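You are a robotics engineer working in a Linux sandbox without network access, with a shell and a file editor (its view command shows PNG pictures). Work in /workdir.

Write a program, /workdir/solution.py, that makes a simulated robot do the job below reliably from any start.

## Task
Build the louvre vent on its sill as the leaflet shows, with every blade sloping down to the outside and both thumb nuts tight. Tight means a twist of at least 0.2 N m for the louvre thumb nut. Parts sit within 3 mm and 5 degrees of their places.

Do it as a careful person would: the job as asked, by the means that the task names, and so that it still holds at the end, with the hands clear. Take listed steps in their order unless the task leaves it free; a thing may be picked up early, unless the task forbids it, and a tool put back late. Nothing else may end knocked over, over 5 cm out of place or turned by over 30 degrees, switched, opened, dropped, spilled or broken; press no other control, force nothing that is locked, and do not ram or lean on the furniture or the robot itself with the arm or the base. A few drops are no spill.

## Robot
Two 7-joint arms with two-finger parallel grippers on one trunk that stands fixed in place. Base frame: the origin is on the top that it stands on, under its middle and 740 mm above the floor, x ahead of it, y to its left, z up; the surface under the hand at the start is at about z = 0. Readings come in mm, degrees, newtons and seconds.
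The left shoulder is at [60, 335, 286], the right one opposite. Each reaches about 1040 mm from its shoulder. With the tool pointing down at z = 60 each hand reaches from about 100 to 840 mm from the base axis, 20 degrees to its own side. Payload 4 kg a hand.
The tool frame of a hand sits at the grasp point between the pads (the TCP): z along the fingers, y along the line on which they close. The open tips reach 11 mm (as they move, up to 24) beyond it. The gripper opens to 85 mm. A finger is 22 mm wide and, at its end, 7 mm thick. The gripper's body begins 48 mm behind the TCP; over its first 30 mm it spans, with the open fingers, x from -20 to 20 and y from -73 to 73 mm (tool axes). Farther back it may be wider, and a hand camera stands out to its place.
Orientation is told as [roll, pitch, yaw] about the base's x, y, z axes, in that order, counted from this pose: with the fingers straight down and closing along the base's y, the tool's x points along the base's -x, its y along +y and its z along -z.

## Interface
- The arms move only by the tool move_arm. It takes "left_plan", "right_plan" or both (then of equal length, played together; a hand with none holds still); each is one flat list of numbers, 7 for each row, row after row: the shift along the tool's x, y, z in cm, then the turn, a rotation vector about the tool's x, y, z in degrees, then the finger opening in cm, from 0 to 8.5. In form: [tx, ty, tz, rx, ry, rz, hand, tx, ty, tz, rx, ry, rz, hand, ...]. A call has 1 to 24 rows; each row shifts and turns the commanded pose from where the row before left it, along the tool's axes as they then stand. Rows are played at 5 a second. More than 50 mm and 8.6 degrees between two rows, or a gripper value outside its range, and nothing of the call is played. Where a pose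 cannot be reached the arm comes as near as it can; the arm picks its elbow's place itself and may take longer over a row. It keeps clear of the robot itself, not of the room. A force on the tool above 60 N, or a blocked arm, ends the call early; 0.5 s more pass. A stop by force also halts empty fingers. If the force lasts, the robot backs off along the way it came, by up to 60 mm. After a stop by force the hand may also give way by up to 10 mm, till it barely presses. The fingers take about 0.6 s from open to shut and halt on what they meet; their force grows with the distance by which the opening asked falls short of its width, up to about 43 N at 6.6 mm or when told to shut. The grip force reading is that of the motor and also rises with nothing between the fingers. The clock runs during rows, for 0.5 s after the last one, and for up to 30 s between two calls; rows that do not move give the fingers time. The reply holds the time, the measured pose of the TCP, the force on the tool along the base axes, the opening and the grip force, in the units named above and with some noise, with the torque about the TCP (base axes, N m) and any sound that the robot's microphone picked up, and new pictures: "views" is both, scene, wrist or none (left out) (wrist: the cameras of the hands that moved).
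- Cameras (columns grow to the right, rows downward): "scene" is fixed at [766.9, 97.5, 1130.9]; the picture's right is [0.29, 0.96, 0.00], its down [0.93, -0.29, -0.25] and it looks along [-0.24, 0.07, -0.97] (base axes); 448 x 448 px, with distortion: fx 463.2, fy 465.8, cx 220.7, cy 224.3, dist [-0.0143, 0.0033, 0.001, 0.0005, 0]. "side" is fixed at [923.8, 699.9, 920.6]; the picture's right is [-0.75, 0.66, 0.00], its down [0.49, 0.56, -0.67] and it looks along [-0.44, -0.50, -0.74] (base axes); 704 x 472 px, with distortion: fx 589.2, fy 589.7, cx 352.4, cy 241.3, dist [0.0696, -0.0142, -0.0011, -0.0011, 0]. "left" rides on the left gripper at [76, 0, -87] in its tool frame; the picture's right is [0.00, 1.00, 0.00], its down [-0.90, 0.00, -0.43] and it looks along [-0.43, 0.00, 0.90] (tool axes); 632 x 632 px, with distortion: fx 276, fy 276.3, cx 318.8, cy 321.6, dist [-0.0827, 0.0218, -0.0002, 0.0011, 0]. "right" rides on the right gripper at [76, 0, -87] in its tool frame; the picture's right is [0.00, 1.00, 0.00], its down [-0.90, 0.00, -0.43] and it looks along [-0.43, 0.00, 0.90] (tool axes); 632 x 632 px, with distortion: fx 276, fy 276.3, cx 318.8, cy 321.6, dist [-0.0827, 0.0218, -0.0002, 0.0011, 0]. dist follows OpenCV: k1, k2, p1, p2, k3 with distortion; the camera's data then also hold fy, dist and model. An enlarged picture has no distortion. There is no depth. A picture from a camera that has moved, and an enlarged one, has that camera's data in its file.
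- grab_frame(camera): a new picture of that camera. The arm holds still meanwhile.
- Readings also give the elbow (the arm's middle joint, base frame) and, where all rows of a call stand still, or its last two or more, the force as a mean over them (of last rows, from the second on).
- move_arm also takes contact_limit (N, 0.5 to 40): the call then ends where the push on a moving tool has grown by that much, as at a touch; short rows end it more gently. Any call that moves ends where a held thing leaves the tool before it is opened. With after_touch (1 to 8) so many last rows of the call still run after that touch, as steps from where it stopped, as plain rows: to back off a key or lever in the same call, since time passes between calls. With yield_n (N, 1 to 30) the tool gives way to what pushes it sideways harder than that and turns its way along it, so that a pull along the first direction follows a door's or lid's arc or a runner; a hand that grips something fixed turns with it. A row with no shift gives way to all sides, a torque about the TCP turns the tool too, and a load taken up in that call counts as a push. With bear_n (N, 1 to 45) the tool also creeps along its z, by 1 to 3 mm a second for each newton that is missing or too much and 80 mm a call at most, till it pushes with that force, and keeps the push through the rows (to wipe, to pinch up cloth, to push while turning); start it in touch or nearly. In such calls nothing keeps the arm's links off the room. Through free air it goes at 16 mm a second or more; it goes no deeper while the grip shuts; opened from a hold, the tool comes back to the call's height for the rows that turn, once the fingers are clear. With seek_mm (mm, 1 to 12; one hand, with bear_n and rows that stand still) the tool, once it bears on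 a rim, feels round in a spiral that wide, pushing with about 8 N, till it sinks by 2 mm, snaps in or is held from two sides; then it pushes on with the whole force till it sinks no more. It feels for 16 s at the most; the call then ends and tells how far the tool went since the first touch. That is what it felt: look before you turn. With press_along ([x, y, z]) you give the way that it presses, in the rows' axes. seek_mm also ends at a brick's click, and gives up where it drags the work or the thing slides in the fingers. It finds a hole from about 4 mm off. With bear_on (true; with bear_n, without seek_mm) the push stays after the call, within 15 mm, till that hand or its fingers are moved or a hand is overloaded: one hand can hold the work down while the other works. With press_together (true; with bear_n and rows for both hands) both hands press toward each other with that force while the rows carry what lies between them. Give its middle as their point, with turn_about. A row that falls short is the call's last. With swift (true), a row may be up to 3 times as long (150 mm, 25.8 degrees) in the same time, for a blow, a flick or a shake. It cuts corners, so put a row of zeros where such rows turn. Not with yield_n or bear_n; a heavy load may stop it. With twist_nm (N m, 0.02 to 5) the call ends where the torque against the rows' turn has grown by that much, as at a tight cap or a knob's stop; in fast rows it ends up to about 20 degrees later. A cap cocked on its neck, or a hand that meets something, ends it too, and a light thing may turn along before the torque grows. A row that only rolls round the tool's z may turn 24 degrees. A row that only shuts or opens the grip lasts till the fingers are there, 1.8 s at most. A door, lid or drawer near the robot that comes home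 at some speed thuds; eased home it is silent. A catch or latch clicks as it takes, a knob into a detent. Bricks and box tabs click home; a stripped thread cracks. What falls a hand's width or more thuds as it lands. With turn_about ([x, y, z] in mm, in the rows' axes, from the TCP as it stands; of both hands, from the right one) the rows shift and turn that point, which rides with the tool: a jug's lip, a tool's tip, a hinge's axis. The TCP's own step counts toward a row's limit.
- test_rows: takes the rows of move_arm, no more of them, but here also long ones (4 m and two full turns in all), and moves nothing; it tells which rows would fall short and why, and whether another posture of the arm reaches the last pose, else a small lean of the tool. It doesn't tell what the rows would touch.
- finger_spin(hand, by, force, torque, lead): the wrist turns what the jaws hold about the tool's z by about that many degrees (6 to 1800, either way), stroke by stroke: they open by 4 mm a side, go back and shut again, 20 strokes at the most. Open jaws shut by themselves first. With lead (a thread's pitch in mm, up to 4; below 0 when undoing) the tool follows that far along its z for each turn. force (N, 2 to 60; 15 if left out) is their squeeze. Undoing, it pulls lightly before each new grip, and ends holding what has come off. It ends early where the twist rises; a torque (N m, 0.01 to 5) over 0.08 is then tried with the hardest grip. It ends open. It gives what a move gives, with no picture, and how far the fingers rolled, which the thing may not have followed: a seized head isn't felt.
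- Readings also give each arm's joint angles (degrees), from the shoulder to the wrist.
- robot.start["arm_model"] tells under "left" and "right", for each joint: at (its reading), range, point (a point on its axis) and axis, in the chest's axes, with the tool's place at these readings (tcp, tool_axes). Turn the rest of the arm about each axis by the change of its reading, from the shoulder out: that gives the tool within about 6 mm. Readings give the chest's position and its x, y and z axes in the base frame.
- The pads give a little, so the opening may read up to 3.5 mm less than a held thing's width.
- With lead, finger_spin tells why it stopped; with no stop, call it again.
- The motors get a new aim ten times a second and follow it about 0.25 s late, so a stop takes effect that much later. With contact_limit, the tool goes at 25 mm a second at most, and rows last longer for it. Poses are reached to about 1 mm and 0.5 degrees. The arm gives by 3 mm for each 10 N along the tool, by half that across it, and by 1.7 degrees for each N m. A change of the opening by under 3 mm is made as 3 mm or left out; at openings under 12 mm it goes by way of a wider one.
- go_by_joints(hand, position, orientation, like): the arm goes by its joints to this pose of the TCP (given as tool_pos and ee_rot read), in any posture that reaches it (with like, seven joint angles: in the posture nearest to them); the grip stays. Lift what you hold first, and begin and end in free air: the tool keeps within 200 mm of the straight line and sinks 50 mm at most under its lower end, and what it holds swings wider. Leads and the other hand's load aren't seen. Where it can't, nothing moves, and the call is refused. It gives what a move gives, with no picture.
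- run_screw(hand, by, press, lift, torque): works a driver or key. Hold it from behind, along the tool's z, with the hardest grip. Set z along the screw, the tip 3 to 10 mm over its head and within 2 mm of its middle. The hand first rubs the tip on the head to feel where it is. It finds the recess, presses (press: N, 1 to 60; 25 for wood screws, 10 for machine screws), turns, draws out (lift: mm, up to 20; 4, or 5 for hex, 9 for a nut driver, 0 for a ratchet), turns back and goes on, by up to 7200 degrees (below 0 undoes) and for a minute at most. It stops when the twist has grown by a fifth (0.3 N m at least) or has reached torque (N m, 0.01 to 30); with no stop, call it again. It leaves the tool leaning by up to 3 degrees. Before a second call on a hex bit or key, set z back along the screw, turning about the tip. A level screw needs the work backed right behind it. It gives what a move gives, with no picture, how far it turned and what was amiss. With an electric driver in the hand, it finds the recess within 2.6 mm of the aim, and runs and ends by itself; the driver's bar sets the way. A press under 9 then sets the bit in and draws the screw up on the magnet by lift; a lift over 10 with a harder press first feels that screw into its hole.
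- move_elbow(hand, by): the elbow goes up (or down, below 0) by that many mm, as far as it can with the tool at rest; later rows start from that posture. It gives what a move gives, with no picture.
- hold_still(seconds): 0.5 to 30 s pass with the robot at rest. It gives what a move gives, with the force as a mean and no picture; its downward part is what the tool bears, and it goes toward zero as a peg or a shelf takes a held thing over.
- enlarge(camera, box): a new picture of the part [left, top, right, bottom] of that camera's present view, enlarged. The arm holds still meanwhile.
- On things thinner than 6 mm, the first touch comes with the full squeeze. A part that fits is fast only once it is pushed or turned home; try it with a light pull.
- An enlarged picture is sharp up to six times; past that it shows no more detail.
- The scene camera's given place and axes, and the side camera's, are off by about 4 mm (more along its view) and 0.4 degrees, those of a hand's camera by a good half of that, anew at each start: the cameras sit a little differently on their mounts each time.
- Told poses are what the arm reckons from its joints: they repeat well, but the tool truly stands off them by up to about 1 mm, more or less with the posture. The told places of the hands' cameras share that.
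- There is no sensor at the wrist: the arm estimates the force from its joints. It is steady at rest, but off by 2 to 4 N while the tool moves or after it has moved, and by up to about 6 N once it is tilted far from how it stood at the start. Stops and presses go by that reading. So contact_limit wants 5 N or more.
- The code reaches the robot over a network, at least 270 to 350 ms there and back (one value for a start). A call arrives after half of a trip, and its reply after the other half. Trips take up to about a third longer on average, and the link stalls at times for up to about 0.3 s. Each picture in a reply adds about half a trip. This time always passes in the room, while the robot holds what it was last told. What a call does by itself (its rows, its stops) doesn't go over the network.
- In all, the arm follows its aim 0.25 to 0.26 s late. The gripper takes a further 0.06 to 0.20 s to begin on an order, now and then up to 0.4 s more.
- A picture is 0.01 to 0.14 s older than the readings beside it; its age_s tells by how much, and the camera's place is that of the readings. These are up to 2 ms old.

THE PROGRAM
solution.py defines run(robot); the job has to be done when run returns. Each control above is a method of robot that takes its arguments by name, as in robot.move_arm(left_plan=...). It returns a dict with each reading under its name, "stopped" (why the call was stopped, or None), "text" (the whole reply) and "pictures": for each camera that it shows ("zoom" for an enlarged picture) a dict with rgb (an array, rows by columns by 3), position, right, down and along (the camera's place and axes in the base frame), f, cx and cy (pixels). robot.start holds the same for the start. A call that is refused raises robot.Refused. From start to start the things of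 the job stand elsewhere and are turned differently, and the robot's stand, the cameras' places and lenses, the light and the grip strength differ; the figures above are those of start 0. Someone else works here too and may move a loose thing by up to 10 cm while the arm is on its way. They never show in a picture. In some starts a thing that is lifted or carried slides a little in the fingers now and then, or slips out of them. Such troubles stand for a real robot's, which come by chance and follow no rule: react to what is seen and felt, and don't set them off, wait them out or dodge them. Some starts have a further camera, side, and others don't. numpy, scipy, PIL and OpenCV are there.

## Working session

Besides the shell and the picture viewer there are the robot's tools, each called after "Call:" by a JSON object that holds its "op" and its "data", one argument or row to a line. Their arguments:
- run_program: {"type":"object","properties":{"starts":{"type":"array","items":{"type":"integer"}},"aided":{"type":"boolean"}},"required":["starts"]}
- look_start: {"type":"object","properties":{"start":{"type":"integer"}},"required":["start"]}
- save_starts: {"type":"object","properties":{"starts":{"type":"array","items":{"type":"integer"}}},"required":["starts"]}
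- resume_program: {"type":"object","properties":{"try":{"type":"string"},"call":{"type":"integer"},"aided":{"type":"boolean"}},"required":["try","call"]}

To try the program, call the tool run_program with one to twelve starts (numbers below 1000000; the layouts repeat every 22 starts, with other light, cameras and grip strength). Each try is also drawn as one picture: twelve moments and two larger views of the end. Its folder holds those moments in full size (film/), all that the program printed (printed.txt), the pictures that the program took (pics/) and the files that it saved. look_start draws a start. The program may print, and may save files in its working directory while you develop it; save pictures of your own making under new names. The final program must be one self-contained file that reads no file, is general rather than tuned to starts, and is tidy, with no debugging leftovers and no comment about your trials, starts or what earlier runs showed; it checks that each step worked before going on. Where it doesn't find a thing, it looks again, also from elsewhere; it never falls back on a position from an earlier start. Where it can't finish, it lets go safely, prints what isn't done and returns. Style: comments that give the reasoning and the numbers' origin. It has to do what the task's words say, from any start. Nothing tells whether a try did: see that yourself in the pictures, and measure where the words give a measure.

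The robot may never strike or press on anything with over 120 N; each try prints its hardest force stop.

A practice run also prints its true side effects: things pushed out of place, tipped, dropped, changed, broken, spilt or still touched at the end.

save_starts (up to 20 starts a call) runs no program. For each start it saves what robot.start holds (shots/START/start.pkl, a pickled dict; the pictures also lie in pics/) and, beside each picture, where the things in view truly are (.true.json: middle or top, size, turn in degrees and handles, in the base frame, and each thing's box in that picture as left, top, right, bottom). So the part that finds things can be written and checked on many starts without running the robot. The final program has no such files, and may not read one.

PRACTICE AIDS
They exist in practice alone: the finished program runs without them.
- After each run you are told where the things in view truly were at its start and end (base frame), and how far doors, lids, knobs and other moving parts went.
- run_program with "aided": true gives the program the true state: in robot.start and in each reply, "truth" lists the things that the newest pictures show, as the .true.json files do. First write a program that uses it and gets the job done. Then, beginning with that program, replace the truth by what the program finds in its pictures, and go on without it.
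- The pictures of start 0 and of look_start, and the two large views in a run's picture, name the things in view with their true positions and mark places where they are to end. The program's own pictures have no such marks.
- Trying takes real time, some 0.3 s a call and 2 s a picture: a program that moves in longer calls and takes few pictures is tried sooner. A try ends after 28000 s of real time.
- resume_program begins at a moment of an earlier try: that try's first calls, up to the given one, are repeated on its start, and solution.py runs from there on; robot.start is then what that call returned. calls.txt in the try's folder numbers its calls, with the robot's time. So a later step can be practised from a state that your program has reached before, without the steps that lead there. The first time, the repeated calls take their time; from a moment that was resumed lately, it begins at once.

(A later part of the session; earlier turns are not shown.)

```bash
cd /workdir && sed -n 400,830p final_preview.py
```

```text
        self.free = np.ones(self.rgb.shape[:2], np.uint8)   # 0 where the robot is in the way
        self.bias = np.eye(4)   # how far off this camera usually sees the sill
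        self.cache = {}
        self.set_fix(fix)
        self.wood = self.table_colour(wood)

    def set_fix(self, fix):
        self.frame = self.told @ fix
        self.eye = self.frame[:3, 3]

    def project(self, points, frame=None):
        frame = self.frame if frame is None else frame
        local = (points - frame[:3, 3]) @ frame[:3, :3]
        xy = np.clip(local[..., :2] / np.maximum(local[..., 2:], 1.0), -2, 2)
        if self.dist is not None:
            k1, k2, p1, p2, k3 = self.dist
            x, y = xy[..., 0], xy[..., 1]
            r = x * x + y * y
            grow = 1 + r * (k1 + r * (k2 + r * k3))
            xy = np.stack([x * grow + 2 * p1 * x * y + p2 * (r + 2 * x * x),
                           y * grow + p1 * (r + 2 * y * y) + 2 * p2 * x * y], -1)
        return xy * self.focal + self.centre

    def scale(self, point):
        """Pixels per mm at a point."""
        return self.focal[0] / max((point - self.eye) @ self.frame[:3, 2], 30.0)

    def sample(self, image, uv, smooth=True):
        maps = np.ascontiguousarray(uv, np.float32).reshape(-1, uv.shape[-2], 2)
        out = cv2.remap(image, maps, None, cv2.INTER_LINEAR if smooth else cv2.INTER_NEAREST,
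                        borderMode=cv2.BORDER_REPLICATE if smooth else cv2.BORDER_CONSTANT)
        return out.reshape(uv.shape[:-1] + image.shape[2:])

    def shows(self, points):
        uv = self.project(points)
        return (self.sample(self.free, uv, False) > 0) & ((uv > 3) & (uv < self.size - 4)).all(-1)

    def outline(self, corners):
        """The outline of a convex solid, less what lies behind the camera or beyond its view."""
        local = carry(inverse(self.frame), corners)
        ahead, behind = local[local[:, 2] > 5][:, None], local[local[:, 2] <= 5]
        cuts = ahead + (behind - ahead) * (ahead[..., 2:] - 5) / (ahead[..., 2:] - behind[:, 2:])
        local = np.r_[ahead[:, 0], cuts.reshape(-1, 3)]
        area, within = cv2.intersectConvexConvex(
            cv2.convexHull(np.float32(local[:, :2] / local[:, 2:])), VIEW) if len(local) else (0, None)
        if not area:
            return np.full((1, 1, 2), -99, np.int32)
        return cv2.convexHull(np.int32(self.project(carry(self.frame, 100 * np.c_[within[:, 0], np.ones(len(within))]))))

    def cover(self, corners):
        """Marks the outline of something that hides what lies behind it."""
        cv2.fillConvexPoly(self.free, self.outline(corners), 0)

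    def smooth(self, blur, part=np.s_[:]):
        # The offset of 10 grey levels keeps the grain of black areas from counting as edges.
        return cv2.GaussianBlur(self.rgb[part].astype(np.float32), (0, 0), blur) + 10

    def log(self, blur, step=1):
        return np.log(self.smooth(blur)[::step, ::step])

    def table_colour(self, known):
        """The table's colour, against which all others are told: the warmest third of what lies
        in front of the robot, or what matches the hue that this camera is known to give it."""
        if known is None:
            log = self.log(1.0)
            grid = np.stack(np.meshgrid(np.arange(60, 620, 6.0), np.arange(-350, 400, 6.0), [0.0]), -1).reshape(-1, 3)
            colours = self.sample(log, self.project(grid))[self.shows(grid)]
            colours = colours if len(colours) > 200 else log[::6, ::6].reshape(-1, 3)
            warmth = colours @ [2, -1, -1]
            return np.median(colours[warmth >= np.percentile(warmth, 65)], 0)
        colours = self.log(1.0, 6).reshape(-1, 3) - known
        alike = np.abs(colours - colours[:, 1:2]).max(1) < 0.08
        return known + (np.median(colours[alike, 1]) if alike.sum() > 300 else 0)

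    def paint(self, colour, uv):
        """How much these pixels look like this colour, 0 to 1.  Against the table, the parts'
        red/green and blue/green ratios measure (logarithms): green -0.7, 0.1; holders -0.17, 0.4;
        blades -0.1, 0.2; brass 0, -0.4."""
        if colour not in self.cache:
            d = self.log(1.0) - self.wood.astype(np.float32)
            light, red, blue = d[..., 1], d[..., 0] - d[..., 1], d[..., 2] - d[..., 1]
            plain = ramp(red, -0.45, -0.3)
            self.cache[colour] = np.uint8(255 * {
                'green': lambda: ramp(-red - 0.4 * blue, 0.1, 0.28),
                'black': lambda: plain * ramp(blue, 0.1, 0.24) * ramp(-light, 0.15, 0.55),
                'grey': lambda: plain * ramp(blue, 0.12, 0.26) * ramp(light, -1.1, -0.7),
                'cream': lambda: plain * ramp(blue - red, 0.08, 0.2) * ramp(-blue, -0.42, -0.32) * ramp(light, -0.6, 0.1),
                'brass': lambda: np.maximum(ramp(-blue, 0.08, 0.25), ramp(light, 0.45, 0.7)) * plain,
            }[colour]())
        return self.sample(self.cache[colour], uv) / np.float32(255)

    def evidence(self, tolerance):
        """For each edge direction, how surely (0 to 255) there is such an edge within this many
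        pixels; and how many pixels make one cell of these maps."""
        step = max(1, round(tolerance / 1.4))
        spread = tolerance > 0.5
        if (step, spread) not in self.cache:
            log = self.log(max(0.8, 0.5 * step), step)
            gx, gy = cv2.Sobel(log, -1, 1, 0, scale=0.25), cv2.Sobel(log, -1, 0, 1, scale=0.25)
            xx, xy, yy = (gx * gx).mean(2), (gx * gy).mean(2), (gy * gy).mean(2)
            maps = []
            for a in np.arange(BINS) * np.pi / BINS:
                c, s = np.float32(np.cos(a)), np.float32(np.sin(a))
                across = np.maximum(c * c * xx + 2 * c * s * xy + s * s * yy, 0)
                edge = np.maximum(np.sqrt(across) - 1.5 * np.sqrt(np.maximum(xx + yy - across, 0)) - 0.015, 0)
                edge = edge / (edge + 0.07)
                if spread:
                    edge = 0.7 * cv2.dilate(edge, cv2.getStructuringElement(cv2.MORPH_CROSS, (3, 3))) + 0.3 * cv2.blur(edge, (3, 3))
                maps.append(np.uint8(255 * edge))
            self.cache[step, spread] = np.array(maps)
        return self.cache[step, spread], step


def edge_samples(picture, shape, T, others=(), most=None):
    """The shape's visible edge samples: points, pixels, normals in the picture (pointing out of
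    the shape where they are outline), whether they are outline, and how much each counts."""
    index, outline = shape.edges_seen(T, picture.eye, others)
    points = carry(T, shape.points[index])
    uv = picture.project(points)
    along = picture.project(points + 0.2 * shape.tangents[index] @ T[:3, :3].T) - uv
    normals = along[:, ::-1] * [1, -1] / np.maximum(np.linalg.norm(along, axis=1, keepdims=True), 1e-9)
    out = picture.project(points + 0.2 * shape.faces[index].sum(1) @ T[:3, :3].T) - uv
    normals[(normals * out).sum(1) < 0] *= -1
    weights = shape.length[index] * np.where(shape.rim[index], 1.5, np.where(outline, 1.0, 0.6))
    # The edges across a long part are short, but they alone tell where it is lengthwise.
    spread = (normals.T * weights) @ normals / max(weights.sum(), 1e-9) + 0.01 * np.eye(2)
    weights *= np.sqrt((normals @ np.linalg.inv(spread) * normals).sum(1))
    if most and len(index) > most:
        keep = np.searchsorted(np.cumsum(weights) / weights.sum(), (np.arange(most) + 0.5) / most)
        return points[keep], uv[keep], normals[keep], outline[keep], np.ones(most)
    return points, uv, normals, outline, weights


def match(picture, shape, T, shifts, tolerance, others=()):
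    """How well the shape fits the picture, 0 to 1, for each of these shifts (n, 3) of its pose.

    Edges count most; its colour has to fill the outline and to end there.  What is hidden or
    outside the picture counts as a poor match, so that a clear view wins over a doubtful one."""
    points, uv, normals, outline, weights = edge_samples(picture, shape, T, others, 160)
    if len(points) < 12:
        return np.zeros(len(shifts))
    scale = picture.scale(points.mean(0))
    maps, step = picture.evidence(tolerance * scale)

    def shifted(points, uv):
        rates = np.stack([picture.project(points + e) - uv for e in np.eye(3)], 1)
        return (uv[:, None] + shifts @ rates).astype(np.float32)

    def mean(values, uv, weights, unknown):
        seen = picture.sample(picture.free, uv, False)
        return weights @ np.where(seen, values, unknown) / max(weights.sum(), 1e-9)

    at = shifted(points, uv)
    bins = np.round(np.arctan2(normals[:, 1], normals[:, 0]) * BINS / np.pi).astype(int) % BINS
    cell = np.clip(np.rint(at / step).astype(np.int32), 0, np.array(maps.shape[:0:-1]) - 1)
    edges = mean(maps[bins[:, None], cell[..., 1], cell[..., 0]] / 255, at, weights, 0.3)
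    body = carry(T, shape.inside)
    body = body[~blocked(body, picture.eye, others)]
    fill = beyond = 0.5
    if len(body):
        within = shifted(body, picture.project(body))
        fill = mean(picture.paint(shape.colour, within), within, np.ones(len(body)), 0.4)
    if outline.any():
        past = at[outline] + (normals[outline] * (2 + 2 * tolerance * scale))[:, None].astype(np.float32)
        beyond = mean(picture.paint(shape.colour, past), past, np.ones(len(past)), 0.5)
    return edges * (0.35 + 0.65 * fill) * (1 - 0.3 * beyond)


def search(pictures, shape, T, axis, turns, plane, reach, step, others=()):
    """The best match among turns about an axis through the shape's middle and shifts of up to
    reach along the two directions of a plane.  Gives the score and the pose."""
    steps = np.arange(-round(reach / step), round(reach / step) + 1) * step
    shifts = np.array(list(itertools.product(steps, steps))) @ np.array(plane)
    middle = pose(carry(T, shape.middle))
    best = (-1.0, T)
    for degrees in turns:
        turned = middle @ turn(axis, degrees) @ inverse(middle) @ T
        scores = np.mean([match(p, shape, turned, shifts, 0.7 * step, others) for p in pictures], 0)
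        if scores.max() > best[0]:
            best = (float(scores.max()), pose(shifts[scores.argmax()]) @ turned)
    return best


def home_in(pictures, shape, T, axis, plane, reach, swing, others=(), finest=0.6):
    """search in ever finer steps, from a pose that is right within reach and swing."""
    middle = carry(T, shape.middle)
    finest = max(finest, 0.7 / max(p.scale(middle) for p in pictures))
    arm = np.linalg.norm(np.cross(carry(T, shape.corners) - middle, axis), axis=1).max()
    step = max(reach / 6, finest)
    while True:
        degrees = np.degrees(1.6 * step / arm)
        n = int(np.ceil(swing / degrees))
        turns = np.arange(-n, n + 1) * swing / max(n, 1)
        score, T = search(pictures, shape, T, axis, turns, plane, reach, step, others)
        if step <= finest:
            return score, T
        reach, swing, step = 1.5 * step, min(swing, 1.2 * degrees), max(step / 2.5, finest)


def proposals(pictures, shape, rest, middle, reach, count):
    """Poses on the table, within reach of middle, where the shape's colour fills its outline.

    The pictures are laid out on level planes, where moving the shape only shifts its points."""
    cell = 4.0 if shape.radius < 100 else 7.0
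    pad = int(shape.radius / cell) + 6
    n = int(reach / cell)
    steps = np.arange(-n - pad, n + pad + 1) * cell
    grid = np.stack(np.meshgrid(middle[0] + steps, middle[1] + steps, indexing='ij'), -1)
    rest = pose(-carry(rest, shape.middle) * [1, 1, 0]) @ rest
    inside, corners = carry(rest, shape.inside), carry(rest, shape.corners)
    (x0, y0, _), (x1, y1, top) = corners.min(0) - 9, corners.max(0) + [9, 9, 0]
    around = [(x, y, top) for s in np.linspace(0, 1, 5) for x, y in (
        (x0 + s * (x1 - x0), y0), (x0 + s * (x1 - x0), y1), (x0, y0 + s * (y1 - y0)), (x1, y0 + s * (y1 - y0)))]
    around, against = (carry(rest, shape.stripes[1]), 1.0) if shape.stripes else (around, 0.7)
    points = np.r_[inside, around]
    weights = np.r_[np.full(len(inside), 1 / len(inside)), np.full(len(around), -against / len(around))]
    rise = max(8.0, top / 8)
    levels = np.round(points[:, 2] / rise).astype(int)
    planes = {}
    for level in set(levels):
        at = np.dstack([grid, np.full(grid.shape[:2], level * rise)])
        total, views = 0.02, 0.1
        for picture in pictures:
            uv = picture.project(at)
            # Steep views count most: in them things hide least of each other.
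            seen = picture.sample(picture.free, uv, False) * unit(picture.eye - at)[..., 2] ** 4
            total, views = total + seen * picture.paint(shape.colour, uv), views + seen
        planes[level] = cv2.blur((total / views).astype(np.float32), (2, 2))
    yaws = np.arange(0, 360, 30 if shape.radius < 40 else 15 if shape.radius < 100 else 6)
    scores = np.zeros((len(yaws), 2 * n + 1, 2 * n + 1), np.float32)
    for score, yaw in zip(scores, yaws):
        cells = np.round(carry(turn(Z, yaw), points)[:, :2] / cell).astype(int).clip(-pad, pad) + pad
        for (i, j), level, weight in zip(cells, levels, weights):
            score += np.float32(weight) * planes[level][i:i + 2 * n + 1, j:j + 2 * n + 1]
    best = scores.max(0)
    peaks = np.argwhere((best >= ndimage.maximum_filter(best, 7)) & (best > 0.06))
    peaks = sorted(peaks, key=lambda p: -best[tuple(p)])[:count]
    return [shift(*grid[i + pad, j + pad]) @ turn(Z, yaws[scores[:, i, j].argmax()]) @ rest for i, j in peaks]


def in_sight(picture, shape, T, others=()):
    """The share of the shape that the picture would show."""
    body = carry(T, shape.inside)
    return np.mean(picture.shows(body) & ~blocked(body, picture.eye, others))


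def best_views(pictures, shape, T, others=(), most=3):
    """The pictures that show most of the shape, largest and from above."""
    middle = carry(T, shape.middle)
    worth = [in_sight(p, shape, T, others) ** 2 * np.sqrt(min(p.scale(middle), 2)) * unit(p.eye - middle)[2]
             for p in pictures]
    return [pictures[k] for k in np.argsort(worth)[::-1][:most] if worth[k] > max(0.5 * max(worth), 0.1)]


def in_the_way(things, shape, T, pictures):
    """The solids of those things that may hide some of the shape in these pictures."""
    middle, solids = carry(T, shape.middle), []
    rays = np.concatenate([np.linspace(middle, middle + 400 * unit(p.eye - middle), 30) for p in pictures])
    for thing in things:
        if point_gaps(rays, thing.boxes()).min() < shape.radius + 15:
            solids += thing.solids()
    return solids


def detect(pictures, kind, middle, reach, count, rest=np.eye(4), things=()):
    """Up to count (score, pose) of a kind of thing that rests on the table, the best first.
    things: what is known to be there; it hides what is behind it and takes up its room."""
    shape = SHAPES[kind]
    small = shape.radius < 100
    found = []
    for T in proposals(pictures, shape, rest, middle, reach, 2 * count + 6):
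        centre = carry(T, shape.middle)
        if any(point_gaps(centre[None], thing.boxes()).min() < 1 for thing in things if thing.kind != 'rack'):
            continue
        views = best_views(pictures, shape, T, in_the_way(things, shape, T, pictures))
        if views:
            others = in_the_way(things, shape, T, views)
            swing = 0 if spins_freely(kind, T) else 180 if shape.radius < 40 else 12
            for flip in (0, 180) if kind == 'sill' else (0,):
                found.append(home_in(views, shape, T @ turn(Z, flip), Z, (X, Y), 12 if small else 30, swing, others, 1.0))
    kept = []
    for score, T in sorted(found, key=lambda f: -f[0]):
        taken = [(kind, other) for _, other in kept] + [(t.kind, t.pose) for t in things if t.kind != 'rack']
        if not any(overlap(kind, T, *other) for other in taken):
            kept.append((score, T))
    return kept[:count]


class Clues:
    """What a picture says for (above 0) or against a part being at each pixel.  Where a known thing
    could pass for the part it says nothing, and where one could hide it, nothing against it."""

    def __init__(self, picture, colour, things):
        self.picture = picture
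        self.hides, alike, taken = (1 - picture.free for _ in range(3))
        for thing in (t for t in things if t.kind != 'rack'):
            width = max(2, round(1.5 * picture.scale(thing.middle())))
            masks = [self.hides, alike, taken]
            if thing.kind != 'leaflet':
                masks = masks[:1 + ({thing.shape.colour, colour} in ({colour}, {'grey', 'black'}))]
                points, uv, normals = edge_samples(picture, thing.shape, thing.pose, in_the_way(things, thing.shape, thing.pose, [picture]))[:3]
                along = normals[:, None, ::-1] * [[1, -1], [-1, 1]] * 2 * picture.scale(thing.middle())
                cv2.polylines(taken, np.int32(uv[:, None] + along + 0.5), False, 1, width + 1)
            for mask, lump in itertools.product(masks, thing.shape.lumps):
                outline = picture.outline(carry(thing.pose, lump))
                cv2.fillConvexPoly(mask, outline, 1)
                cv2.polylines(mask, [outline], True, 1, 2 * width)
        pixels = np.dstack(np.meshgrid(*map(np.arange, picture.size)))
        self.colour = np.float32(np.maximum(picture.paint(colour, pixels) - 0.4, self.hides - 1.0) * (1 - alike))
        self.open = 1 - taken

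    def edges(self, points, tangents, tolerance):
        """What it says about edges that run through these points, right within tolerance pixels."""
        picture = self.picture
        uv = picture.project(points)
        along = picture.project(points + tangents) - uv
        maps, step = picture.evidence(tolerance)
        bins = np.round(np.arctan2(-along[..., 0], along[..., 1]) * BINS / np.pi).astype(int) % BINS
        cell = np.clip(np.rint(uv / step).astype(int), 0, np.array(maps.shape[:0:-1]) - 1)
        said = maps[bins, cell[..., 1], cell[..., 0]] / 255 - 0.3
        return np.maximum(said, 0.2 * picture.sample(self.hides, uv, False) - 0.3) * picture.sample(self.open, uv, False)

    def rate(self, shape, axes, middles, tolerance):
        """How well the shape accounts for the picture in each of many poses, right within tolerance mm."""
        picture, tolerance = self.picture, tolerance * self.picture.scale(middles.mean(0))
        eyes = (picture.eye - middles)[:, None] @ axes + shape.middle

        def placed(points):
            return (points - shape.middle) @ axes.swapaxes(1, 2) + middles[:, None]

        # The fill counts by the area that it covers, so it is best where it covers all there is.
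        points, normals = shape.skin
        colour = picture.sample(cv2.GaussianBlur(self.colour, (0, 0), 0.5 * tolerance), picture.project(placed(points)), False)
        fill = 4 * (np.maximum((unit(eyes - points) * normals).sum(-1), 0) * colour).mean(1)
        some = np.nonzero(shape.sharp)[0]
        some = some[np.linspace(0, len(some) - 1, 64).astype(int)]
        shown = (((eyes - shape.points[some])[:, :, None] * shape.faces[some]).sum(-1) > 0).any(-1)
        edges = self.edges(placed(shape.points[some]), shape.tangents[some] @ axes.swapaxes(1, 2), tolerance)
        return 0.5 * fill + 2 * (edges * shown).mean(1)

    def segments(self):
        """The longest straight edges that nothing known accounts for, as rays (n, 2, 3) to their ends."""
        picture = self.picture
        grey = np.uint8(np.clip(110 * (picture.log(0.6).mean(2) - 3.2), 0, 255))
        found = cv2.createLineSegmentDetector().detect(grey)[0]
        ends = np.zeros((1, 2, 2), np.float32) if found is None else found.reshape(-1, 2, 2)
        new = picture.sample(self.open, np.linspace(ends[:, 0], ends[:, 1], 12, axis=1), False).mean(1)
        ends = ends[np.argsort(-np.linalg.norm(ends[:, 1] - ends[:, 0], axis=1) * ramp(new, 0.3, 0.6))[:100]]
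        xy = cv2.undistortPoints(((ends - picture.centre) / picture.focal).reshape(-1, 1, 2), np.eye(3),
                                 np.array(picture.dist if picture.dist is not None else np.zeros(5), float))
        return np.c_[xy[:, 0], np.ones(len(xy))].reshape(-1, 2, 3) @ picture.frame[:3, :3].T


def straight_edges(clues, middle, reach, longest, count):
    """Straight edges in space, (n, 2, 3), that no known thing accounts for.  Any two segments from
    two pictures give one; those are kept that all pictures bear out best."""
    lines = []
    for (eye, rays), (other, others) in itertools.permutations([(c.picture.eye, c.segments()) for c in clues], 2):
        normals = np.cross(others[:, 0], others[:, 1])
        depths = ((other - eye) @ normals.T) / (rays @ normals.T + 1e-12)
        ends = (eye + depths[..., None] * rays[:, :, None]).swapaxes(1, 2)
        # The second segment has to show the same stretch of the line, or nearly.
        shared = (unit(ends.mean(2) - other) * unit(others.mean(1))).sum(-1) > (unit(others[:, 0]) * unit(others[:, 1])).sum(1)
        lines.append(ends[shared])
    lines = np.concatenate(lines)
    lengths = np.linalg.norm(lines[:, 1] - lines[:, 0], axis=1)
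    within = (np.abs(lines[..., 2] - 110) < 114) & (np.linalg.norm(lines[..., :2] - middle[:2], axis=-1) < reach)
    lines = lines[within.all(1) & (lengths > longest / 8) & (lengths < 1.1 * longest)][:30000]
    if not len(lines):
        return lines
    points, run = np.linspace(lines[:, 0], lines[:, 1], 12, axis=1), lines[:, 1] - lines[:, 0]
    said = sum(clue.edges(points, unit(run)[:, None], 1.4).mean(1) for clue in clues)
    return lines[np.argsort(-said * np.linalg.norm(run, axis=1) ** 0.5)[:count]]


def patches(clues, middle, reach, count):
    """The places, on the table or above it, where the pictures agree on colour that nothing known
    accounts for; the plainest first."""
    steps = np.arange(-reach, reach, 7.0)
    grid = np.stack(np.meshgrid(middle[0] + steps, middle[1] + steps, np.arange(3, CEILING + 20, 9), indexing='ij'), -1)
    votes = np.zeros(grid.shape[:3], np.float32)
    for clue in clues:
        for k in range(grid.shape[2]):
            votes[..., k] += clue.picture.sample(clue.colour, clue.picture.project(grid[:, :, k]), False)
    votes = ndimage.gaussian_filter(votes, 0.7) - grid[..., 2] / 1000
    peaks = np.argwhere((votes >= ndimage.maximum_filter(votes, 11)) & (votes > 0.3))
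    return [grid[tuple(p)] for p in sorted(peaks, key=lambda p: -votes[tuple(p)])[:count]]


def detect_askew(pictures, kind, middle, reach, things, random):
    """As detect, for a part that may lie anyhow and on other things.  Poses are drawn that put an
    edge of it on a straight edge, or its body on a patch of its colour; then they are bred: the
    best are kept and varied, ever more finely."""
    shape = SHAPES[kind]
    if len(pictures) < 2:
        return []
    clues = [Clues(picture, shape.colour, things) for picture in pictures]
    size = np.ptp(shape.corners, axis=0) / 2
    arms = np.sqrt((size ** 2).sum() - size ** 2)   # how far it reaches out from each of its axes
    axes, middles = [], []
    for line in straight_edges(clues, middle, reach, 2 * size.max(), 40) if kind != 'nut' else ():
        k = random.choice(np.nonzero(shape.sharp)[0], 300)
        run = unit(line[1] - line[0]) * random.choice((-1, 1), (300, 1))
        # A half turn about the line midway between two directions takes the one to the other.
        turns = Rotation.from_rotvec(run * random.uniform(0, 2 * np.pi, (300, 1))) * Rotation.from_rotvec(
            np.pi * unit(run + shape.tangents[k] + 1e-9))
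        axes.append(turns.as_matrix())
        middles.append(line.mean(0) - turns.apply(shape.points[k] - shape.middle))
    for place in patches(clues, middle, reach, 4):
        turns = Rotation.random(1000, random)
        axes.append(turns.as_matrix())
        middles.append(place + turns.apply(random.uniform(-0.7, 0.7, (1000, 3)) * size))
    if not axes:
        return []
    axes, middles = np.concatenate(axes), np.concatenate(middles)
    quarters = Rotation.create_group('O')
    quarters = quarters[np.argsort(quarters.magnitude())]
    for tolerance in np.repeat([4.5, 3, 2, 1.3], 6):
        sunk = np.maximum((axes[:, 2] @ (shape.middle - shape.corners).T).max(1) - middles[:, 2], 0)
        scores = np.concatenate([sum(clue.rate(shape, axes[k:k + 1200], middles[k:k + 1200], tolerance) for clue in clues)
                                 for k in range(0, len(axes), 1200)]) - sunk / 10
        # Up to six families are kept, each of poses with much the same ends.
        order, families = np.argsort(-scores), []
        while len(order) and len(families) < 6:
            reaches = np.abs(axes[order] * size).sum(2)
            kin = np.linalg.norm(np.c_[middles[order] - middles[order[0]], reaches - reaches[0]], axis=1) < 0.4 * shape.radius
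            families.append(order[kin][:8])
            order = order[~kin]
        best = np.concatenate(families)
        parents = np.r_[best, random.choice(best, 1100)]
        change = random.normal(0, 1, (len(parents), 6)) * (random.random((len(parents), 6)) < 0.5)
```

```bash
cd /workdir && sed -n 830,1320p final_preview.py
```

```text
        change = random.normal(0, 1, (len(parents), 6)) * (random.random((len(parents), 6)) < 0.5)
        change *= tolerance * np.exp(random.normal(-0.2, 0.8, (len(parents), 1)))
        # A part looks much the same after a quarter or half turn, so some are turned that far.
        flips = quarters[random.integers(24, size=len(parents)) * (random.random(len(parents)) < 0.15)]
        turns = (flips * Rotation.from_rotvec(change[:, 3:] / arms)).as_matrix()
        change[:len(best)], turns[:len(best)] = 0, np.eye(3)
        winners = [pose(middles[family[0]], axes[family[0]]) @ pose(-shape.middle) for family in families]
        middles = middles[parents] + (axes[parents] @ (change[:, :3] * np.sqrt(size / size.min()))[..., None])[..., 0]
        axes = axes[parents] @ turns
    found = []
    for T in winners:
        others = in_the_way(things, shape, T, pictures)
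        T = refine(pictures, shape, T, np.r_[3, 3, 3, np.degrees(3 / arms)], 3, others)[0]
        if can_rest(shape, T, things):
            found.append(home_in(pictures, shape, T, Z, (X, Y), 1, 0, others))
    return sorted(found, key=lambda f: -f[0])


def can_rest(shape, T, things):
    """Whether a part in this pose would touch the table or a known thing, and reach into neither."""
    body, edges = carry(T, shape.inside), carry(T, shape.points)
    buried = [(body @ planes[:, :3].T + planes[:, 3]).max(1) < -0.5 for thing in things for planes in thing.solids()]
    gap = hand_clearance(T[None], shape.boxes, np.concatenate([t.boxes() for t in things]))[0]
    return edges[:, 2].min() > -2.5 and np.any(buried, 0).mean() < 0.07 and gap < 6


def find_leaflet(pictures):
    """The leaflet's pose, by the layout of its print: the outline alone is too often hidden.
    Gives it as detect does; the score is the factor by which it beats the best pose elsewhere."""
    x, up = np.meshgrid(np.arange(-200, 201, 12.5), np.arange(10, 300, 17.0))
    ink = np.clip(sum(share * ramp(x, a - 6, a + 6) * ramp(-x, -b - 6, -b + 6) * ramp(up, c - 6, c + 6)
                      * ramp(-up, -d - 6, -d + 6) for a, b, c, d, share in PRINT), 0, 1)
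    ink -= ndimage.gaussian_filter(ink, 1.8)
    points = carry(LEAN_BACK, np.dstack([x, 0 * x, up]))
    cell, pad = 7.0, 42
    grid = np.stack(np.meshgrid(np.arange(-350 - pad * cell, 950 + pad * cell, cell),
                                np.arange(-750 - pad * cell, 750 + pad * cell, cell), indexing='ij'), -1)
    n, m = grid.shape[0] - 2 * pad, grid.shape[1] - 2 * pad
    planes = np.zeros((len(points),) + grid.shape[:2], np.float32)
    for picture in pictures:
        grey = picture.log(1.5)[..., 1].copy()
        for plane, row in zip(planes, points):
            at = np.dstack([grid, np.full(grid.shape[:2], row[0, 2])])
            light = picture.sample(grey, picture.project(at))
            plane += picture.shows(at) * np.tanh(3 * (cv2.GaussianBlur(light, (0, 0), 3.5) - light))
    yaws = np.arange(0, 360, 3)
    scores = np.zeros((len(yaws), n, m), np.float32)
    for score, yaw in zip(scores, yaws):
        cells = np.round(carry(turn(Z, yaw), points)[..., :2] / cell).astype(int) + pad
        for row, k in zip(*np.nonzero(np.abs(ink) > 0.12)):
            i, j = cells[row, k]
            score += np.float32(ink[row, k]) * planes[row, i:i + n, j:j + m]
    k, i, j = np.unravel_index(scores.argmax(), scores.shape)
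    best = scores.max()
    scores[:, max(i - 6, 0):i + 7, max(j - 6, 0):j + 7] = 0
    T = shift(*grid[i + pad, j + pad]) @ turn(Z, yaws[k])
    return [(best / scores.max(), refine(pictures, SHAPES['leaflet'], T, (8, 8, 0, 0, 0, 3), 14)[0])]


def overlap(kind_a, A, kind_b, B):
    a, b = move_boxes(A, SHAPES[kind_a].boxes), move_boxes(B, SHAPES[kind_b].boxes)
    return box_gaps(np.repeat(a, len(b), 0), np.tile(b, (len(a), 1))).min() < (8 if kind_a == kind_b == 'blade' else -5)


def edges_across(picture, uv, normals, span, width):
    """The edges within span pixels along each normal: their offsets and strengths, (n, k) each."""
    step = max(0.5, span / 14)
    t = np.arange(-16, 17) * step
    sideways = np.linspace(-width, width, 5)[:, None, None, None] * (normals[:, None, ::-1] * [1, -1])
    at = uv[:, None] + t[:, None] * normals[:, None] + sideways
    (left, top), (right, bottom) = (np.maximum(limit, 0).astype(int) for limit in (at.min((0, 1, 2)) - 4, at.max((0, 1, 2)) + 5))
    profile = picture.sample(picture.smooth(max(0.6, 0.8 * step), np.s_[top:bottom, left:right]), at - (left, top)).mean(0)
    slope = np.linalg.norm(profile[:, 2:] - profile[:, :-2], axis=-1)
    before, here, after = slope[:, :-2], slope[:, 1:-1], slope[:, 2:]
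    peak = (here > before) & (here >= after)
    offsets = t[2:-2] + step * np.where(peak, (before - after) / np.minimum(2 * (before + after - 2 * here), -1e-6), 0)
    contrast = np.maximum(here / np.linalg.norm(profile[:, 2:-2], axis=-1) - 0.012, 0)
    return offsets, peak * contrast / (contrast + 0.08)


def refine(pictures, shape, T, slack, span, others=(), frame=None, calibrate=False):
    """Least-squares fit of the shape's edges to the pictures, from a pose that is right within
    span mm.  slack: how far the pose may be off (0: not at all) along and about the axes of frame,
    else its own through its middle.  With calibrate, the camera's seat on the hand is fitted too.

    Gives the pose and the share of the visible edges that was found on it."""
    first, pivot = T, pose(shape.middle) if frame is None else inverse(T) @ frame
    prior = np.r_[np.maximum(slack, 1e-4), CAMERA_SLACK if calibrate else np.full(6, 1e-4)]
    share = 0.0
    for blur in span * 0.5 ** np.arange(1, max(2.5, np.log2(span / 0.12))):
        lines = []
        for picture in pictures:
            points, uv, normals, _, worth = edge_samples(picture, shape, T, others)
            keep = picture.shows(points) if len(points) else []
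            if np.sum(keep) < 5:
                continue
            points, uv, normals, worth = points[keep], uv[keep], normals[keep], worth[keep]
            scale = picture.scale(points.mean(0))
            sigma = max(blur * scale, 0.5)
            offsets, strengths = edges_across(picture, uv, normals, 3 * sigma, min(0.4 * shape.length.mean() * scale, 8))
            # How each point's place across its edge changes with the pose and with the camera's seat.
            pull = np.stack([((picture.project(points + 0.1 * e) - uv) * normals).sum(1) for e in np.eye(3)], 1) * 10
            rates = [sign * np.c_[pull @ F[:3, :3], np.radians(np.cross(points - F[:3, 3], pull)) @ F[:3, :3]]
                     for sign, F in ((1, T @ pivot), (-1, picture.frame))]
            # A picture's errors are not independent: it counts as 35 points at the most.
            worth *= min(len(points), 35) / worth.sum()
            lines.append((np.hstack(rates), offsets, strengths, np.full(len(points), sigma), worth))
        if not lines:
            return T, 0.0
        rates, offsets, strengths, sigma, worth = (np.concatenate(a) for a in zip(*lines))
        fix = inverse(pictures[0].told) @ pictures[0].frame
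        gone = np.r_[apart(first @ pivot, T @ pivot), apart(np.eye(4), fix) * calibrate]
        change = np.zeros(12)
        for _ in range(6):
            near = strengths * np.exp(-0.5 * ((offsets - (rates @ change)[:, None]) / sigma[:, None]) ** 2)
            total = near.sum(1)
            weights = worth * total / (total + 0.15) / sigma ** 2
            change = np.linalg.solve((rates.T * weights) @ rates + np.diag(prior ** -2.0),
                                     (rates.T * weights) @ ((near * offsets).sum(1) / (total + 1e-9)) - gone / prior ** 2)
        share = float(worth @ (total > 0.1) / worth.sum())
        T = T @ pivot @ twist(change[:6]) @ inverse(pivot)
        if calibrate:
            for picture in pictures:
                picture.set_fix(fix @ twist(change[6:]))
    return T, share


# ----------------------------------------------------------------------------------------- arms

CEILING = 205.0     # nothing on the table but the leaflet stands higher than the studs
CAMERA = pose((76, 0, -87), np.array([Y, unit((-0.902, 0, -0.432)), unit((-0.432, 0, 0.902))]).T)
# The pole in the robot's middle with its clamp, and the arms' bases (measured in pictures).
POLE = np.array([box((-20, 20), (-20, 20), (0, 1200)), box((-46, 46), (-46, 46), (0, 130))])
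# The robot does not let an arm reach round the back of the pole.
BEHIND = box((-400, 0), (-20, 20), (0, 1200))
BASE = {s: column(60, s * 330, 46, (0, 300)) for s in (1, -1)}
BASES = np.r_[BASE[1], BASE[-1]]
# The arm that is not at work waits out to its own side, well above the table.
PARKED = {s: pose((117, s * 655, 380), turn(Z, 180)[:3, :3] @ DOWN) for s in (1, -1)}
PARKING = {s: np.r_[column(60, s * 330, 56, (230, 770)), [box((0, 170), (s * 370, s * 730), (300, 770))]] for s in (1, -1)}


def tip_reach(gap):
    """How far the finger tips stand beyond the TCP: they swing on links 57 mm long."""
    return np.sqrt(57.15 ** 2 - (gap / 2 - 5.4) ** 2) - 32.6


@functools.cache
def hand_boxes(gap):
    """The gripper in its tool frame, measured in pictures of it from the side.  The first two
    boxes are the pads; the first seven are what its own camera sees."""
    tip, half = tip_reach(gap), gap / 2
    return np.array([box((-11, 11), (s * half, s * (half + 12)), (tip - 40, tip)) for s in (-1, 1)] + [
        box((-15, 15), (s * half, s * (half + 32)), (tip - 62, tip - 40)) for s in (-1, 1)] + [
        box((-19, 19), (s * max(half - 10, 0), s * (half + 42)), (-52, min(tip - 60, -39))) for s in (-1, 1)] + [
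        box((-19, 19), (-63 - gap / 8, 63 + gap / 8), (-103, -49)),     # palm and links
        box((-54, -30), (-18, 18), (-122, -85)),                        # the box opposite the camera
        box((-13, 13), (-14, 14), (-26, 0), CAMERA @ turn(Z, 90)),      # the camera
        box((-38, 72), (-12, 12), (-135, -100)),                        # its stalk
        box((35, 80), (-44, 44), (-168, -138))])                        # the housing above it


def hand_clearance(poses, boxes, obstacles, floor=0.0, most=40.0):
    """The least gap, up to most, between boxes that ride on the tool and the obstacles or the floor."""
    moved = move_boxes(poses, boxes)
    lowest = moved[..., 2] - (np.abs(moved[..., 12:15]) * moved[..., 3:6]).sum(-1)
    least = np.minimum(lowest.min(1) - floor, most)
    flat = moved.reshape(-1, 15)
    if len(obstacles):
        i, k = np.nonzero(point_gaps(flat[:, :3], obstacles) < most + np.linalg.norm(flat[:, 3:6], axis=1)[:, None])
        if len(i):
            np.minimum.at(least, i // len(boxes), box_gaps(flat[i], obstacles[k]))
    return least


class Chain:
    """One arm's kinematics, from the model that the robot gives.  Works on rows of joint angles."""

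    def __init__(self, model, chest):
        self.at = np.array(model['at'], float)
        self.low, self.high = np.array(model['range'], float).T
        self.point = carry(chest, model['point'])
        self.axis = unit(model['axis']) @ chest[:3, :3].T
        self.tool = chest @ pose(model['tcp'], Rotation.from_matrix(np.array(model['tool_axes']).T).as_matrix())
        # With all joints at zero the arm stands straight up; its axes are then along z, y, z, ...
        tool, points, axes = (a[0] for a in self.forward(np.zeros((1, 7))))
        self.sign = np.sign(axes[np.arange(7), [2, 1, 2, 1, 2, 1, 2]])
        self.upright = tool[:3, :3].round()
        self.shoulder = np.r_[points[0, :2], points[1, 2]]
        self.upper, self.fore, self.hand = np.diff([points[1, 2], points[3, 2], points[5, 2], tool[2, 3]])

    def forward(self, q):
        """Tool poses, and each joint's point and axis."""
        n = len(q)
        turns = Rotation.from_rotvec(((q - self.at)[..., None] * self.axis).reshape(-1, 3), degrees=True)
        turns = turns.as_matrix().reshape(n, 7, 3, 3)
        T = np.tile(np.eye(4), (n, 1, 1))
        points, axes = np.zeros((2, n, 7, 3))
        for j in range(7):
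            points[:, j] = T[:, :3, :3] @ self.point[j] + T[:, :3, 3]
            axes[:, j] = T[:, :3, :3] @ self.axis[j]
            T[:, :3, :3] = T[:, :3, :3] @ turns[:, j]
            T[:, :3, 3] = points[:, j] - T[:, :3, :3] @ self.point[j]
        return T @ self.tool, points, axes

    def follow(self, q, goals, rounds=3):
        """Least joint motion from q to the goal poses, as the arm itself does it, and what is left over."""
        for k in range(rounds + 1):
            T, points, axes = self.forward(q)
            miss = np.c_[(goals[:, :3, 3] - T[:, :3, 3]) / 300,
                         Rotation.from_matrix(goals[:, :3, :3] @ T[:, :3, :3].swapaxes(1, 2)).as_rotvec()]
            if k == rounds:
                return q, 300 * np.linalg.norm(miss, axis=1)
            J = np.concatenate([np.cross(axes, T[:, None, :3, 3] - points) / 300, axes], 2)
            step = J @ np.linalg.solve(J.swapaxes(1, 2) @ J + 4e-4 * np.eye(6), miss[..., None])
            q = q + np.degrees(step[..., 0]).clip(-25, 25)

    def postures(self, goals, swivel):
        """Joint angles for the goal poses with the elbow swung out of the upright by swivel degrees."""
        def about(axis, a):
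            return Rotation.from_rotvec(a[:, None] * axis).as_matrix()

        wrist = goals[:, :3, 3] - self.hand * goals[:, :3, 2] - self.shoulder
        far = np.linalg.norm(wrist, axis=1).clip(150, self.upper + self.fore - 1)[:, None]
        line = unit(wrist)
        side = unit(np.cross(Z, line) + 1e-9)
        a = np.radians(swivel)[:, None]
        ahead = (self.upper ** 2 - self.fore ** 2 + far ** 2) / (2 * far)
        elbow = ahead * line + np.sqrt(np.maximum(self.upper ** 2 - ahead ** 2, 0)) * (
            np.cos(a) * np.cross(line, side) + np.sin(a) * side)
        back = np.where((elbow[:, :2] * wrist[:, :2]).sum(1) < 0, -1, 1)
        q1 = np.arctan2(back * elbow[:, 1], back * elbow[:, 0])
        q2 = back * np.arccos(unit(elbow)[:, 2])
        R = about(Z, q1) @ about(Y, q2)
        fore = (unit(far * line - elbow)[:, None] @ R)[:, 0]
        q3, q4 = np.arctan2(fore[:, 1], fore[:, 0]), np.arccos(fore[:, 2].clip(-1, 1))
        M = (R @ about(Z, q3) @ about(Y, q4)).swapaxes(1, 2) @ goals[:, :3, :3] @ self.upright.T
        bend = np.where(M[:, 0, 2] < -0.3 * np.abs(M[:, 1, 2]), -1, 1)
        q5, q7 = np.arctan2(bend * M[:, 1, 2], bend * M[:, 0, 2]), np.arctan2(bend * M[:, 2, 1], -bend * M[:, 2, 0])
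        q6 = bend * np.arccos(M[:, 2, 2].clip(-1, 1))
        return self.follow(np.degrees(np.c_[q1, q2, q3, q4, q5, q6, q7]) * self.sign, goals, 5)

    def spare(self, q):
        """Degrees left to the nearest joint limit; a nearly straight elbow counts as one."""
        return np.minimum(np.minimum(q - self.low, self.high - q).min(-1), (q[..., 3] - 12) / 2)

    def balls(self, q):
        """Tool poses, and the links as balls: middles (n, k, 3) and radii; upper arm first."""
        T, points, _ = self.forward(q)
        ends = (points[:, 1], points[:, 3], points[:, 5], T[:, :3, 3] - 128 * T[:, :3, 2])
        middles, radii = [], []
        for a, b, n, radius, joint in zip(ends, ends[1:], (7, 7, 7), (48, 44, 41), (60, 50, 44)):
            middles += [a + (b - a) * k / n for k in range(1, n + 1)]
            radii += [radius] * (n - 1) + [joint]
        return T, np.stack(middles, 1), np.array(radii, float)


class Arm:
    """One arm: where it is, where it was told to be, and its moves."""

    def __init__(self, robot, name):
        start = robot.start
        self.robot, self.name, self.side = robot, name, 1 if name == 'left' else -1
        self.chain = Chain(start['arm_model'][name], pose(start['chest position'], np.array(start['chest axes']).T))
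        self.lens = Picture(start['pictures'][name])
        self.fix = np.eye(4)    # from the camera's told pose to its true one
        self.bias = np.eye(4)   # from the sill's known place to where this arm saw it
        self.wood = None        # the table's colour in this camera
        self.offset = np.eye(4)         # from the tool's readings to where its camera's place puts it
        self.load = np.zeros((0, 15))   # what it holds, as boxes in the tool frame
        self.width = 0.0                # and how wide that is between the fingers
        self.back = []                  # the poses through which it gets back to the height of travel
        self.parked = False
        self.read(start)
        self.aim, self.opening = self.tool, 85.0

    def read(self, reply):
        def get(key):
            return np.array(reply[f'{self.name}_{key}'], float)

        axes = Rotation.from_euler('xyz', get('ee_rot'), degrees=True).as_matrix() @ DOWN
        self.tool = self.offset @ pose(get('tool_pos'), axes)
        self.q, self.force, self.moment = get('joint angles'), get('ft_force'), get('moment')
        self.gap = float(get('finger_gap'))
        return reply

    def grips(self, width):
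        # The pads give by up to 3.5 mm; on a thin blade they cannot give by half of it.
        return width - min(4.5, width / 2) < self.gap < width + 2

    def call(self, control, **arguments):
        """Works one of the robot's controls.  Gives why it was stopped, or None."""
        try:
            self.reply = self.read(getattr(self.robot, control)(**arguments))
        except self.robot.Refused as refusal:
            raise Refusal(f'{control} was refused: {refusal}') from None
        stopped = self.reply['stopped']
        if self.width and (self.gap < self.width and not self.grips(self.width) or 'left the tool' in str(stopped)):
            self.aim = self.tool
            raise Slipped(f'it slipped out of the {self.name} hand')
        return stopped

    def let_go(self, opening):
        self.load, self.width = self.load[:0], 0.0
        self.move(opening=opening, rest=1)

    def picture(self, around=None):
        """A new picture from the hand's camera; with around, an enlargement that takes in these points."""
        if around is None:
            reply = self.robot.grab_frame(camera=self.name)
        else:
            uv = self.lens.project(around, self.tool @ CAMERA).clip(0, self.lens.size)
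            half = np.clip(np.ptp(uv, axis=0).max() / 2 + 12, 53, self.lens.size.min() / 2)    # 53: six times
            middle = np.clip((uv.min(0) + uv.max(0)) / 2, half, self.lens.size - half)
            reply = self.robot.enlarge(camera=self.name, box=[int(v) for v in np.r_[middle - half, middle + half]])
        picture = Picture(reply['pictures'][self.name if around is None else 'zoom'], self.wood, self.fix)
        self.wood = picture.wood if self.wood is None else self.wood
        # The tool's readings and the camera's told place differ by about a millimetre that changes
        # slowly with the posture.  Things are placed by pictures, so the camera's word holds.
        change = pose(carry(picture.told, -CAMERA[:3, 3] @ CAMERA[:3, :3]) - self.tool[:3, 3])
        self.offset, self.tool, self.aim = change @ self.offset, change @ self.tool, change @ self.aim
        return picture

    def settle(self):
        """In free air, what the arm is off its aim by stays the same over a short way: so the next
        move is reckoned from where it truly is."""
        self.aim = self.tool

    def boxes(self):
        """The arm as an obstacle for the other one."""
        T, middles, radii = self.chain.balls(self.q[None])
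        links = [box(*(m[:, None] + [-r, r])) for m, r in zip(middles[0], radii + 10)]
        return np.r_[links, move_boxes(T[0], np.r_[hand_boxes(round(self.gap)), self.load])]

    def link_clearance(self, q, obstacles, floor=0.0):
        """Tool poses, and the least gap between the links and the obstacles, the floor, the arm's
        own base or the room behind the robot, of which nothing is known."""
        T, middles, radii = self.chain.balls(q)
        flat = middles.reshape(-1, 3)
        own, other = BASE[self.side], BASE[-self.side]
        gaps = point_gaps(flat, np.r_[obstacles, other, [BEHIND]]).min(1).reshape(len(q), -1) - radii
        gaps[:, 9:] = np.minimum(gaps, point_gaps(flat, own).min(1).reshape(len(q), -1) - radii)[:, 9:]
        gaps = np.minimum(gaps, np.minimum(middles[..., 2] - floor, middles[..., 0] + 330) - radii)
        folded = np.linalg.norm(middles[:, -1, None] - middles[:, :4], axis=-1).min(1) - 130
        return T, np.minimum(gaps.min(1), folded)

    def rows(self, goals, opening, step):
        rows, at = [], self.aim
        for goal in goals:
            n = int(max(1, np.ceil(distance(at, goal) / step), np.ceil(angle(at, goal) / min(8.0, step / 4))))
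            for a, b in itertools.pairwise([between(at, goal, k / n) for k in range(n + 1)]):
                rows.append(np.r_[apart(a, b) * [0.1, 0.1, 0.1, 1, 1, 1], opening / 10])
            at = goal
        return rows

    def move(self, *goals, opening=None, step=30.0, rest=0, **options):
        """Straight moves through the goal poses, then rest rows standing still.  Gives why the
        move was stopped, or None."""
        self.opening = self.opening if opening is None else opening
        rows = self.rows(goals, self.opening, step) + [np.r_[np.zeros(6), self.opening / 10]] * rest
        goal = goals[-1] if goals else self.aim
        for k in range(0, len(rows), 24):
            plan = [float(v) for v in np.concatenate(rows[k:k + 24])]
            stopped = self.call('move_arm', **{f'{self.name}_plan': plan}, **options)
            if stopped:
                self.aim = self.tool
                return stopped
        # An arm that falls short carries on from where it is, not from what it was told.
        short = distance(self.tool, goal) > 8 or angle(self.tool, goal) > 3
        self.aim = self.tool if short else goal
        return 'the arm fell short' if short else None

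    def go_by_joints(self, q):
        goal = self.chain.forward(q[None])[0][0]
        self.parked, self.back = False, []
        try:
            stopped = self.call('go_by_joints', hand=self.name, position=goal[:3, 3].tolist(), like=q.tolist(),
                                orientation=Rotation.from_matrix(goal[:3, :3] @ DOWN).as_euler('xyz', degrees=True).tolist())
        except Refusal:
            # The same way, in short straight steps.
            stopped = self.move(*self.chain.forward(np.linspace(self.q, q, int(np.abs(q - self.q).max() / 6) + 2))[0][1:])
        self.aim = self.tool
        if stopped or distance(self.tool, goal) > 10:
            raise Trouble(f'the {self.name} arm was stopped on its way: {stopped}')


def line_of(goals, step):
    """Poses along the straight moves through the goals, at most step apart."""
    lines = [(a, b, int(max(distance(a, b) / step, angle(a, b) / 8)) + 1) for a, b in itertools.pairwise(goals)]
    return np.array([between(a, b, k / n) for a, b, n in lines for k in range(n)] + [goals[-1]])


def posture_merit(arm, q, miss, obstacles):
    """1 with 20 degrees left at every joint and 30 mm round the links; 0 or less will not do."""
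    gap = arm.link_clearance(q, obstacles)[1]
    return np.min([(arm.chain.spare(q) - 4) / 16, (gap - 6) / 24, np.where(miss < 1, 1, -1)], 0).clip(None, 1)


def best_posture(arm, tools, obstacles):
    """The posture in which to begin the straight moves through these tool poses, and its merit."""
    swivel = np.array([0.0, -15, 15, -30, 30, -50, 50])
    first, miss = arm.chain.postures(np.tile(tools[0], (len(swivel), 1, 1)), swivel)
    q, merit = first, posture_merit(arm, first, miss, obstacles)
    for T in line_of(tools, 35)[1:]:
        if merit.max() <= 0:
            break
        was = q
        q, miss = arm.chain.follow(q, np.tile(T, (len(q), 1, 1)), 2)
        # Joints that have to swing far for a short step are near a singular posture.
        merit = np.min([merit, posture_merit(arm, q, miss, obstacles), (45 - np.abs(q - was).max(1)) / 30], 0)
    merit *= 1 - np.abs(swivel) / 400
    return first[merit.argmax()], merit.max()


def route(arm, goal, obstacles, random, floor=CEILING, margin=25.0):
    """Postures that lead to the goal posture through free air above the floor height."""
    boxes = np.r_[hand_boxes(round(arm.gap)), arm.load]
    tall = obstacles[[box_corners(b)[:, 2].max() > floor for b in obstacles]]
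    around = np.r_[tall, BASES]

    def gaps(q):
        T, links = arm.link_clearance(q, tall, floor)
        upright = np.where(T[:, 2, 2] < -0.3, 99, -99)   # what is held is not swung about
        return np.min([links, hand_clearance(T, boxes, around, floor), upright], 0)

    ends = np.array([arm.q, goal])
    at_ends = gaps(ends)

    def steps(a, b):
        return np.linspace(a, b, int(np.abs(b - a).max() / 3) + 2)

    def free(a, b):
        # Near an end that is itself close to something, the margin may be that small.
        q = steps(a, b)
        need = (at_ends - 1.5 + 0.5 * np.abs(q[:, None] - ends).max(2)).min(1)
        return (gaps(q) > np.minimum(need, margin)).all()

    def raised(q, by):
        T = arm.chain.forward(q[None])[0]
        return arm.chain.follow(q[None], shift(z=by) @ T)[0][0].clip(arm.chain.low + 3, arm.chain.high - 3)

    def tree_search():
        trees = [[(arm.q, None)], [(goal, None)]]
        for k in range(1500):
            target = raised(ends[0] + random.random() * (ends[1] - ends[0]), 80)
            target = (target + random.normal(0, 10 + k / 25, 7)).clip(arm.chain.low + 6, arm.chain.high - 6)
            linked = []
            for tree in trees:
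                near = int(np.argmin([np.linalg.norm((q - target)[:6]) for q, _ in tree]))
                for share in (1, 0.4, 0.15):
                    q = tree[near][0] + share * (target - tree[near][0])
                    if free(tree[near][0], q):
                        tree.append((q, near))
                        linked.append(share == 1)
                        break
            if linked == [True, True]:
                halves = [[], []]
                for tree, half in zip(trees, halves):
                    node = len(tree) - 1
                    while node is not None:
                        half.append(tree[node][0])
                        node = tree[node][1]
                return halves[0][::-1] + halves[1][1:]
        raise Trouble(f'no free way for the {arm.name} arm')

    simple = [[arm.q, goal]] + [[arm.q, raised(ends.mean(0), h), goal] for h in (50, 100, 170)]
    simple += [[arm.q, raised(arm.q, h), raised(goal, h), goal] for h in (50, 100, 170)]
    way = next((w for w in simple if all(free(a, b) for a, b in itertools.pairwise(w))), None) or tree_search()
    short = [way[0]]
    while len(way) > 1:
        k = next(k for k in range(len(way) - 1, 0, -1) if k == 1 or free(way[0], way[k]))
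        way = way[k:]
        short.append(way[0])

    def pieces(a, b):
        # go_by_joints takes only ways that keep within 200 mm of straight and sink 50 mm at most,
        # and it does not turn a joint the long way round.
        p = arm.chain.forward(np.linspace(a, b, 9))[0][:, :3, 3]
        bulge = np.linalg.norm(p - np.linspace(p[0], p[-1], 9), axis=1).max()
        if bulge < 140 and p[:, 2].min() > min(p[0, 2], p[-1, 2]) - 30 and np.abs(b - a).max() < 175:
            return [b]
        return pieces(a, (a + b) / 2) + pieces((a + b) / 2, b)

    return [q for a, b in itertools.pairwise(short) for q in pieces(a, b)]


# ------------------------------------------------------------------------------ grasps and ways

HIGH = CEILING + 28     # hands and what they hold travel with their lowest point up here
SHOULDER = np.array([60.0, 330, 286])
WRIST = 309.5           # from the TCP back to the wrist joint
```

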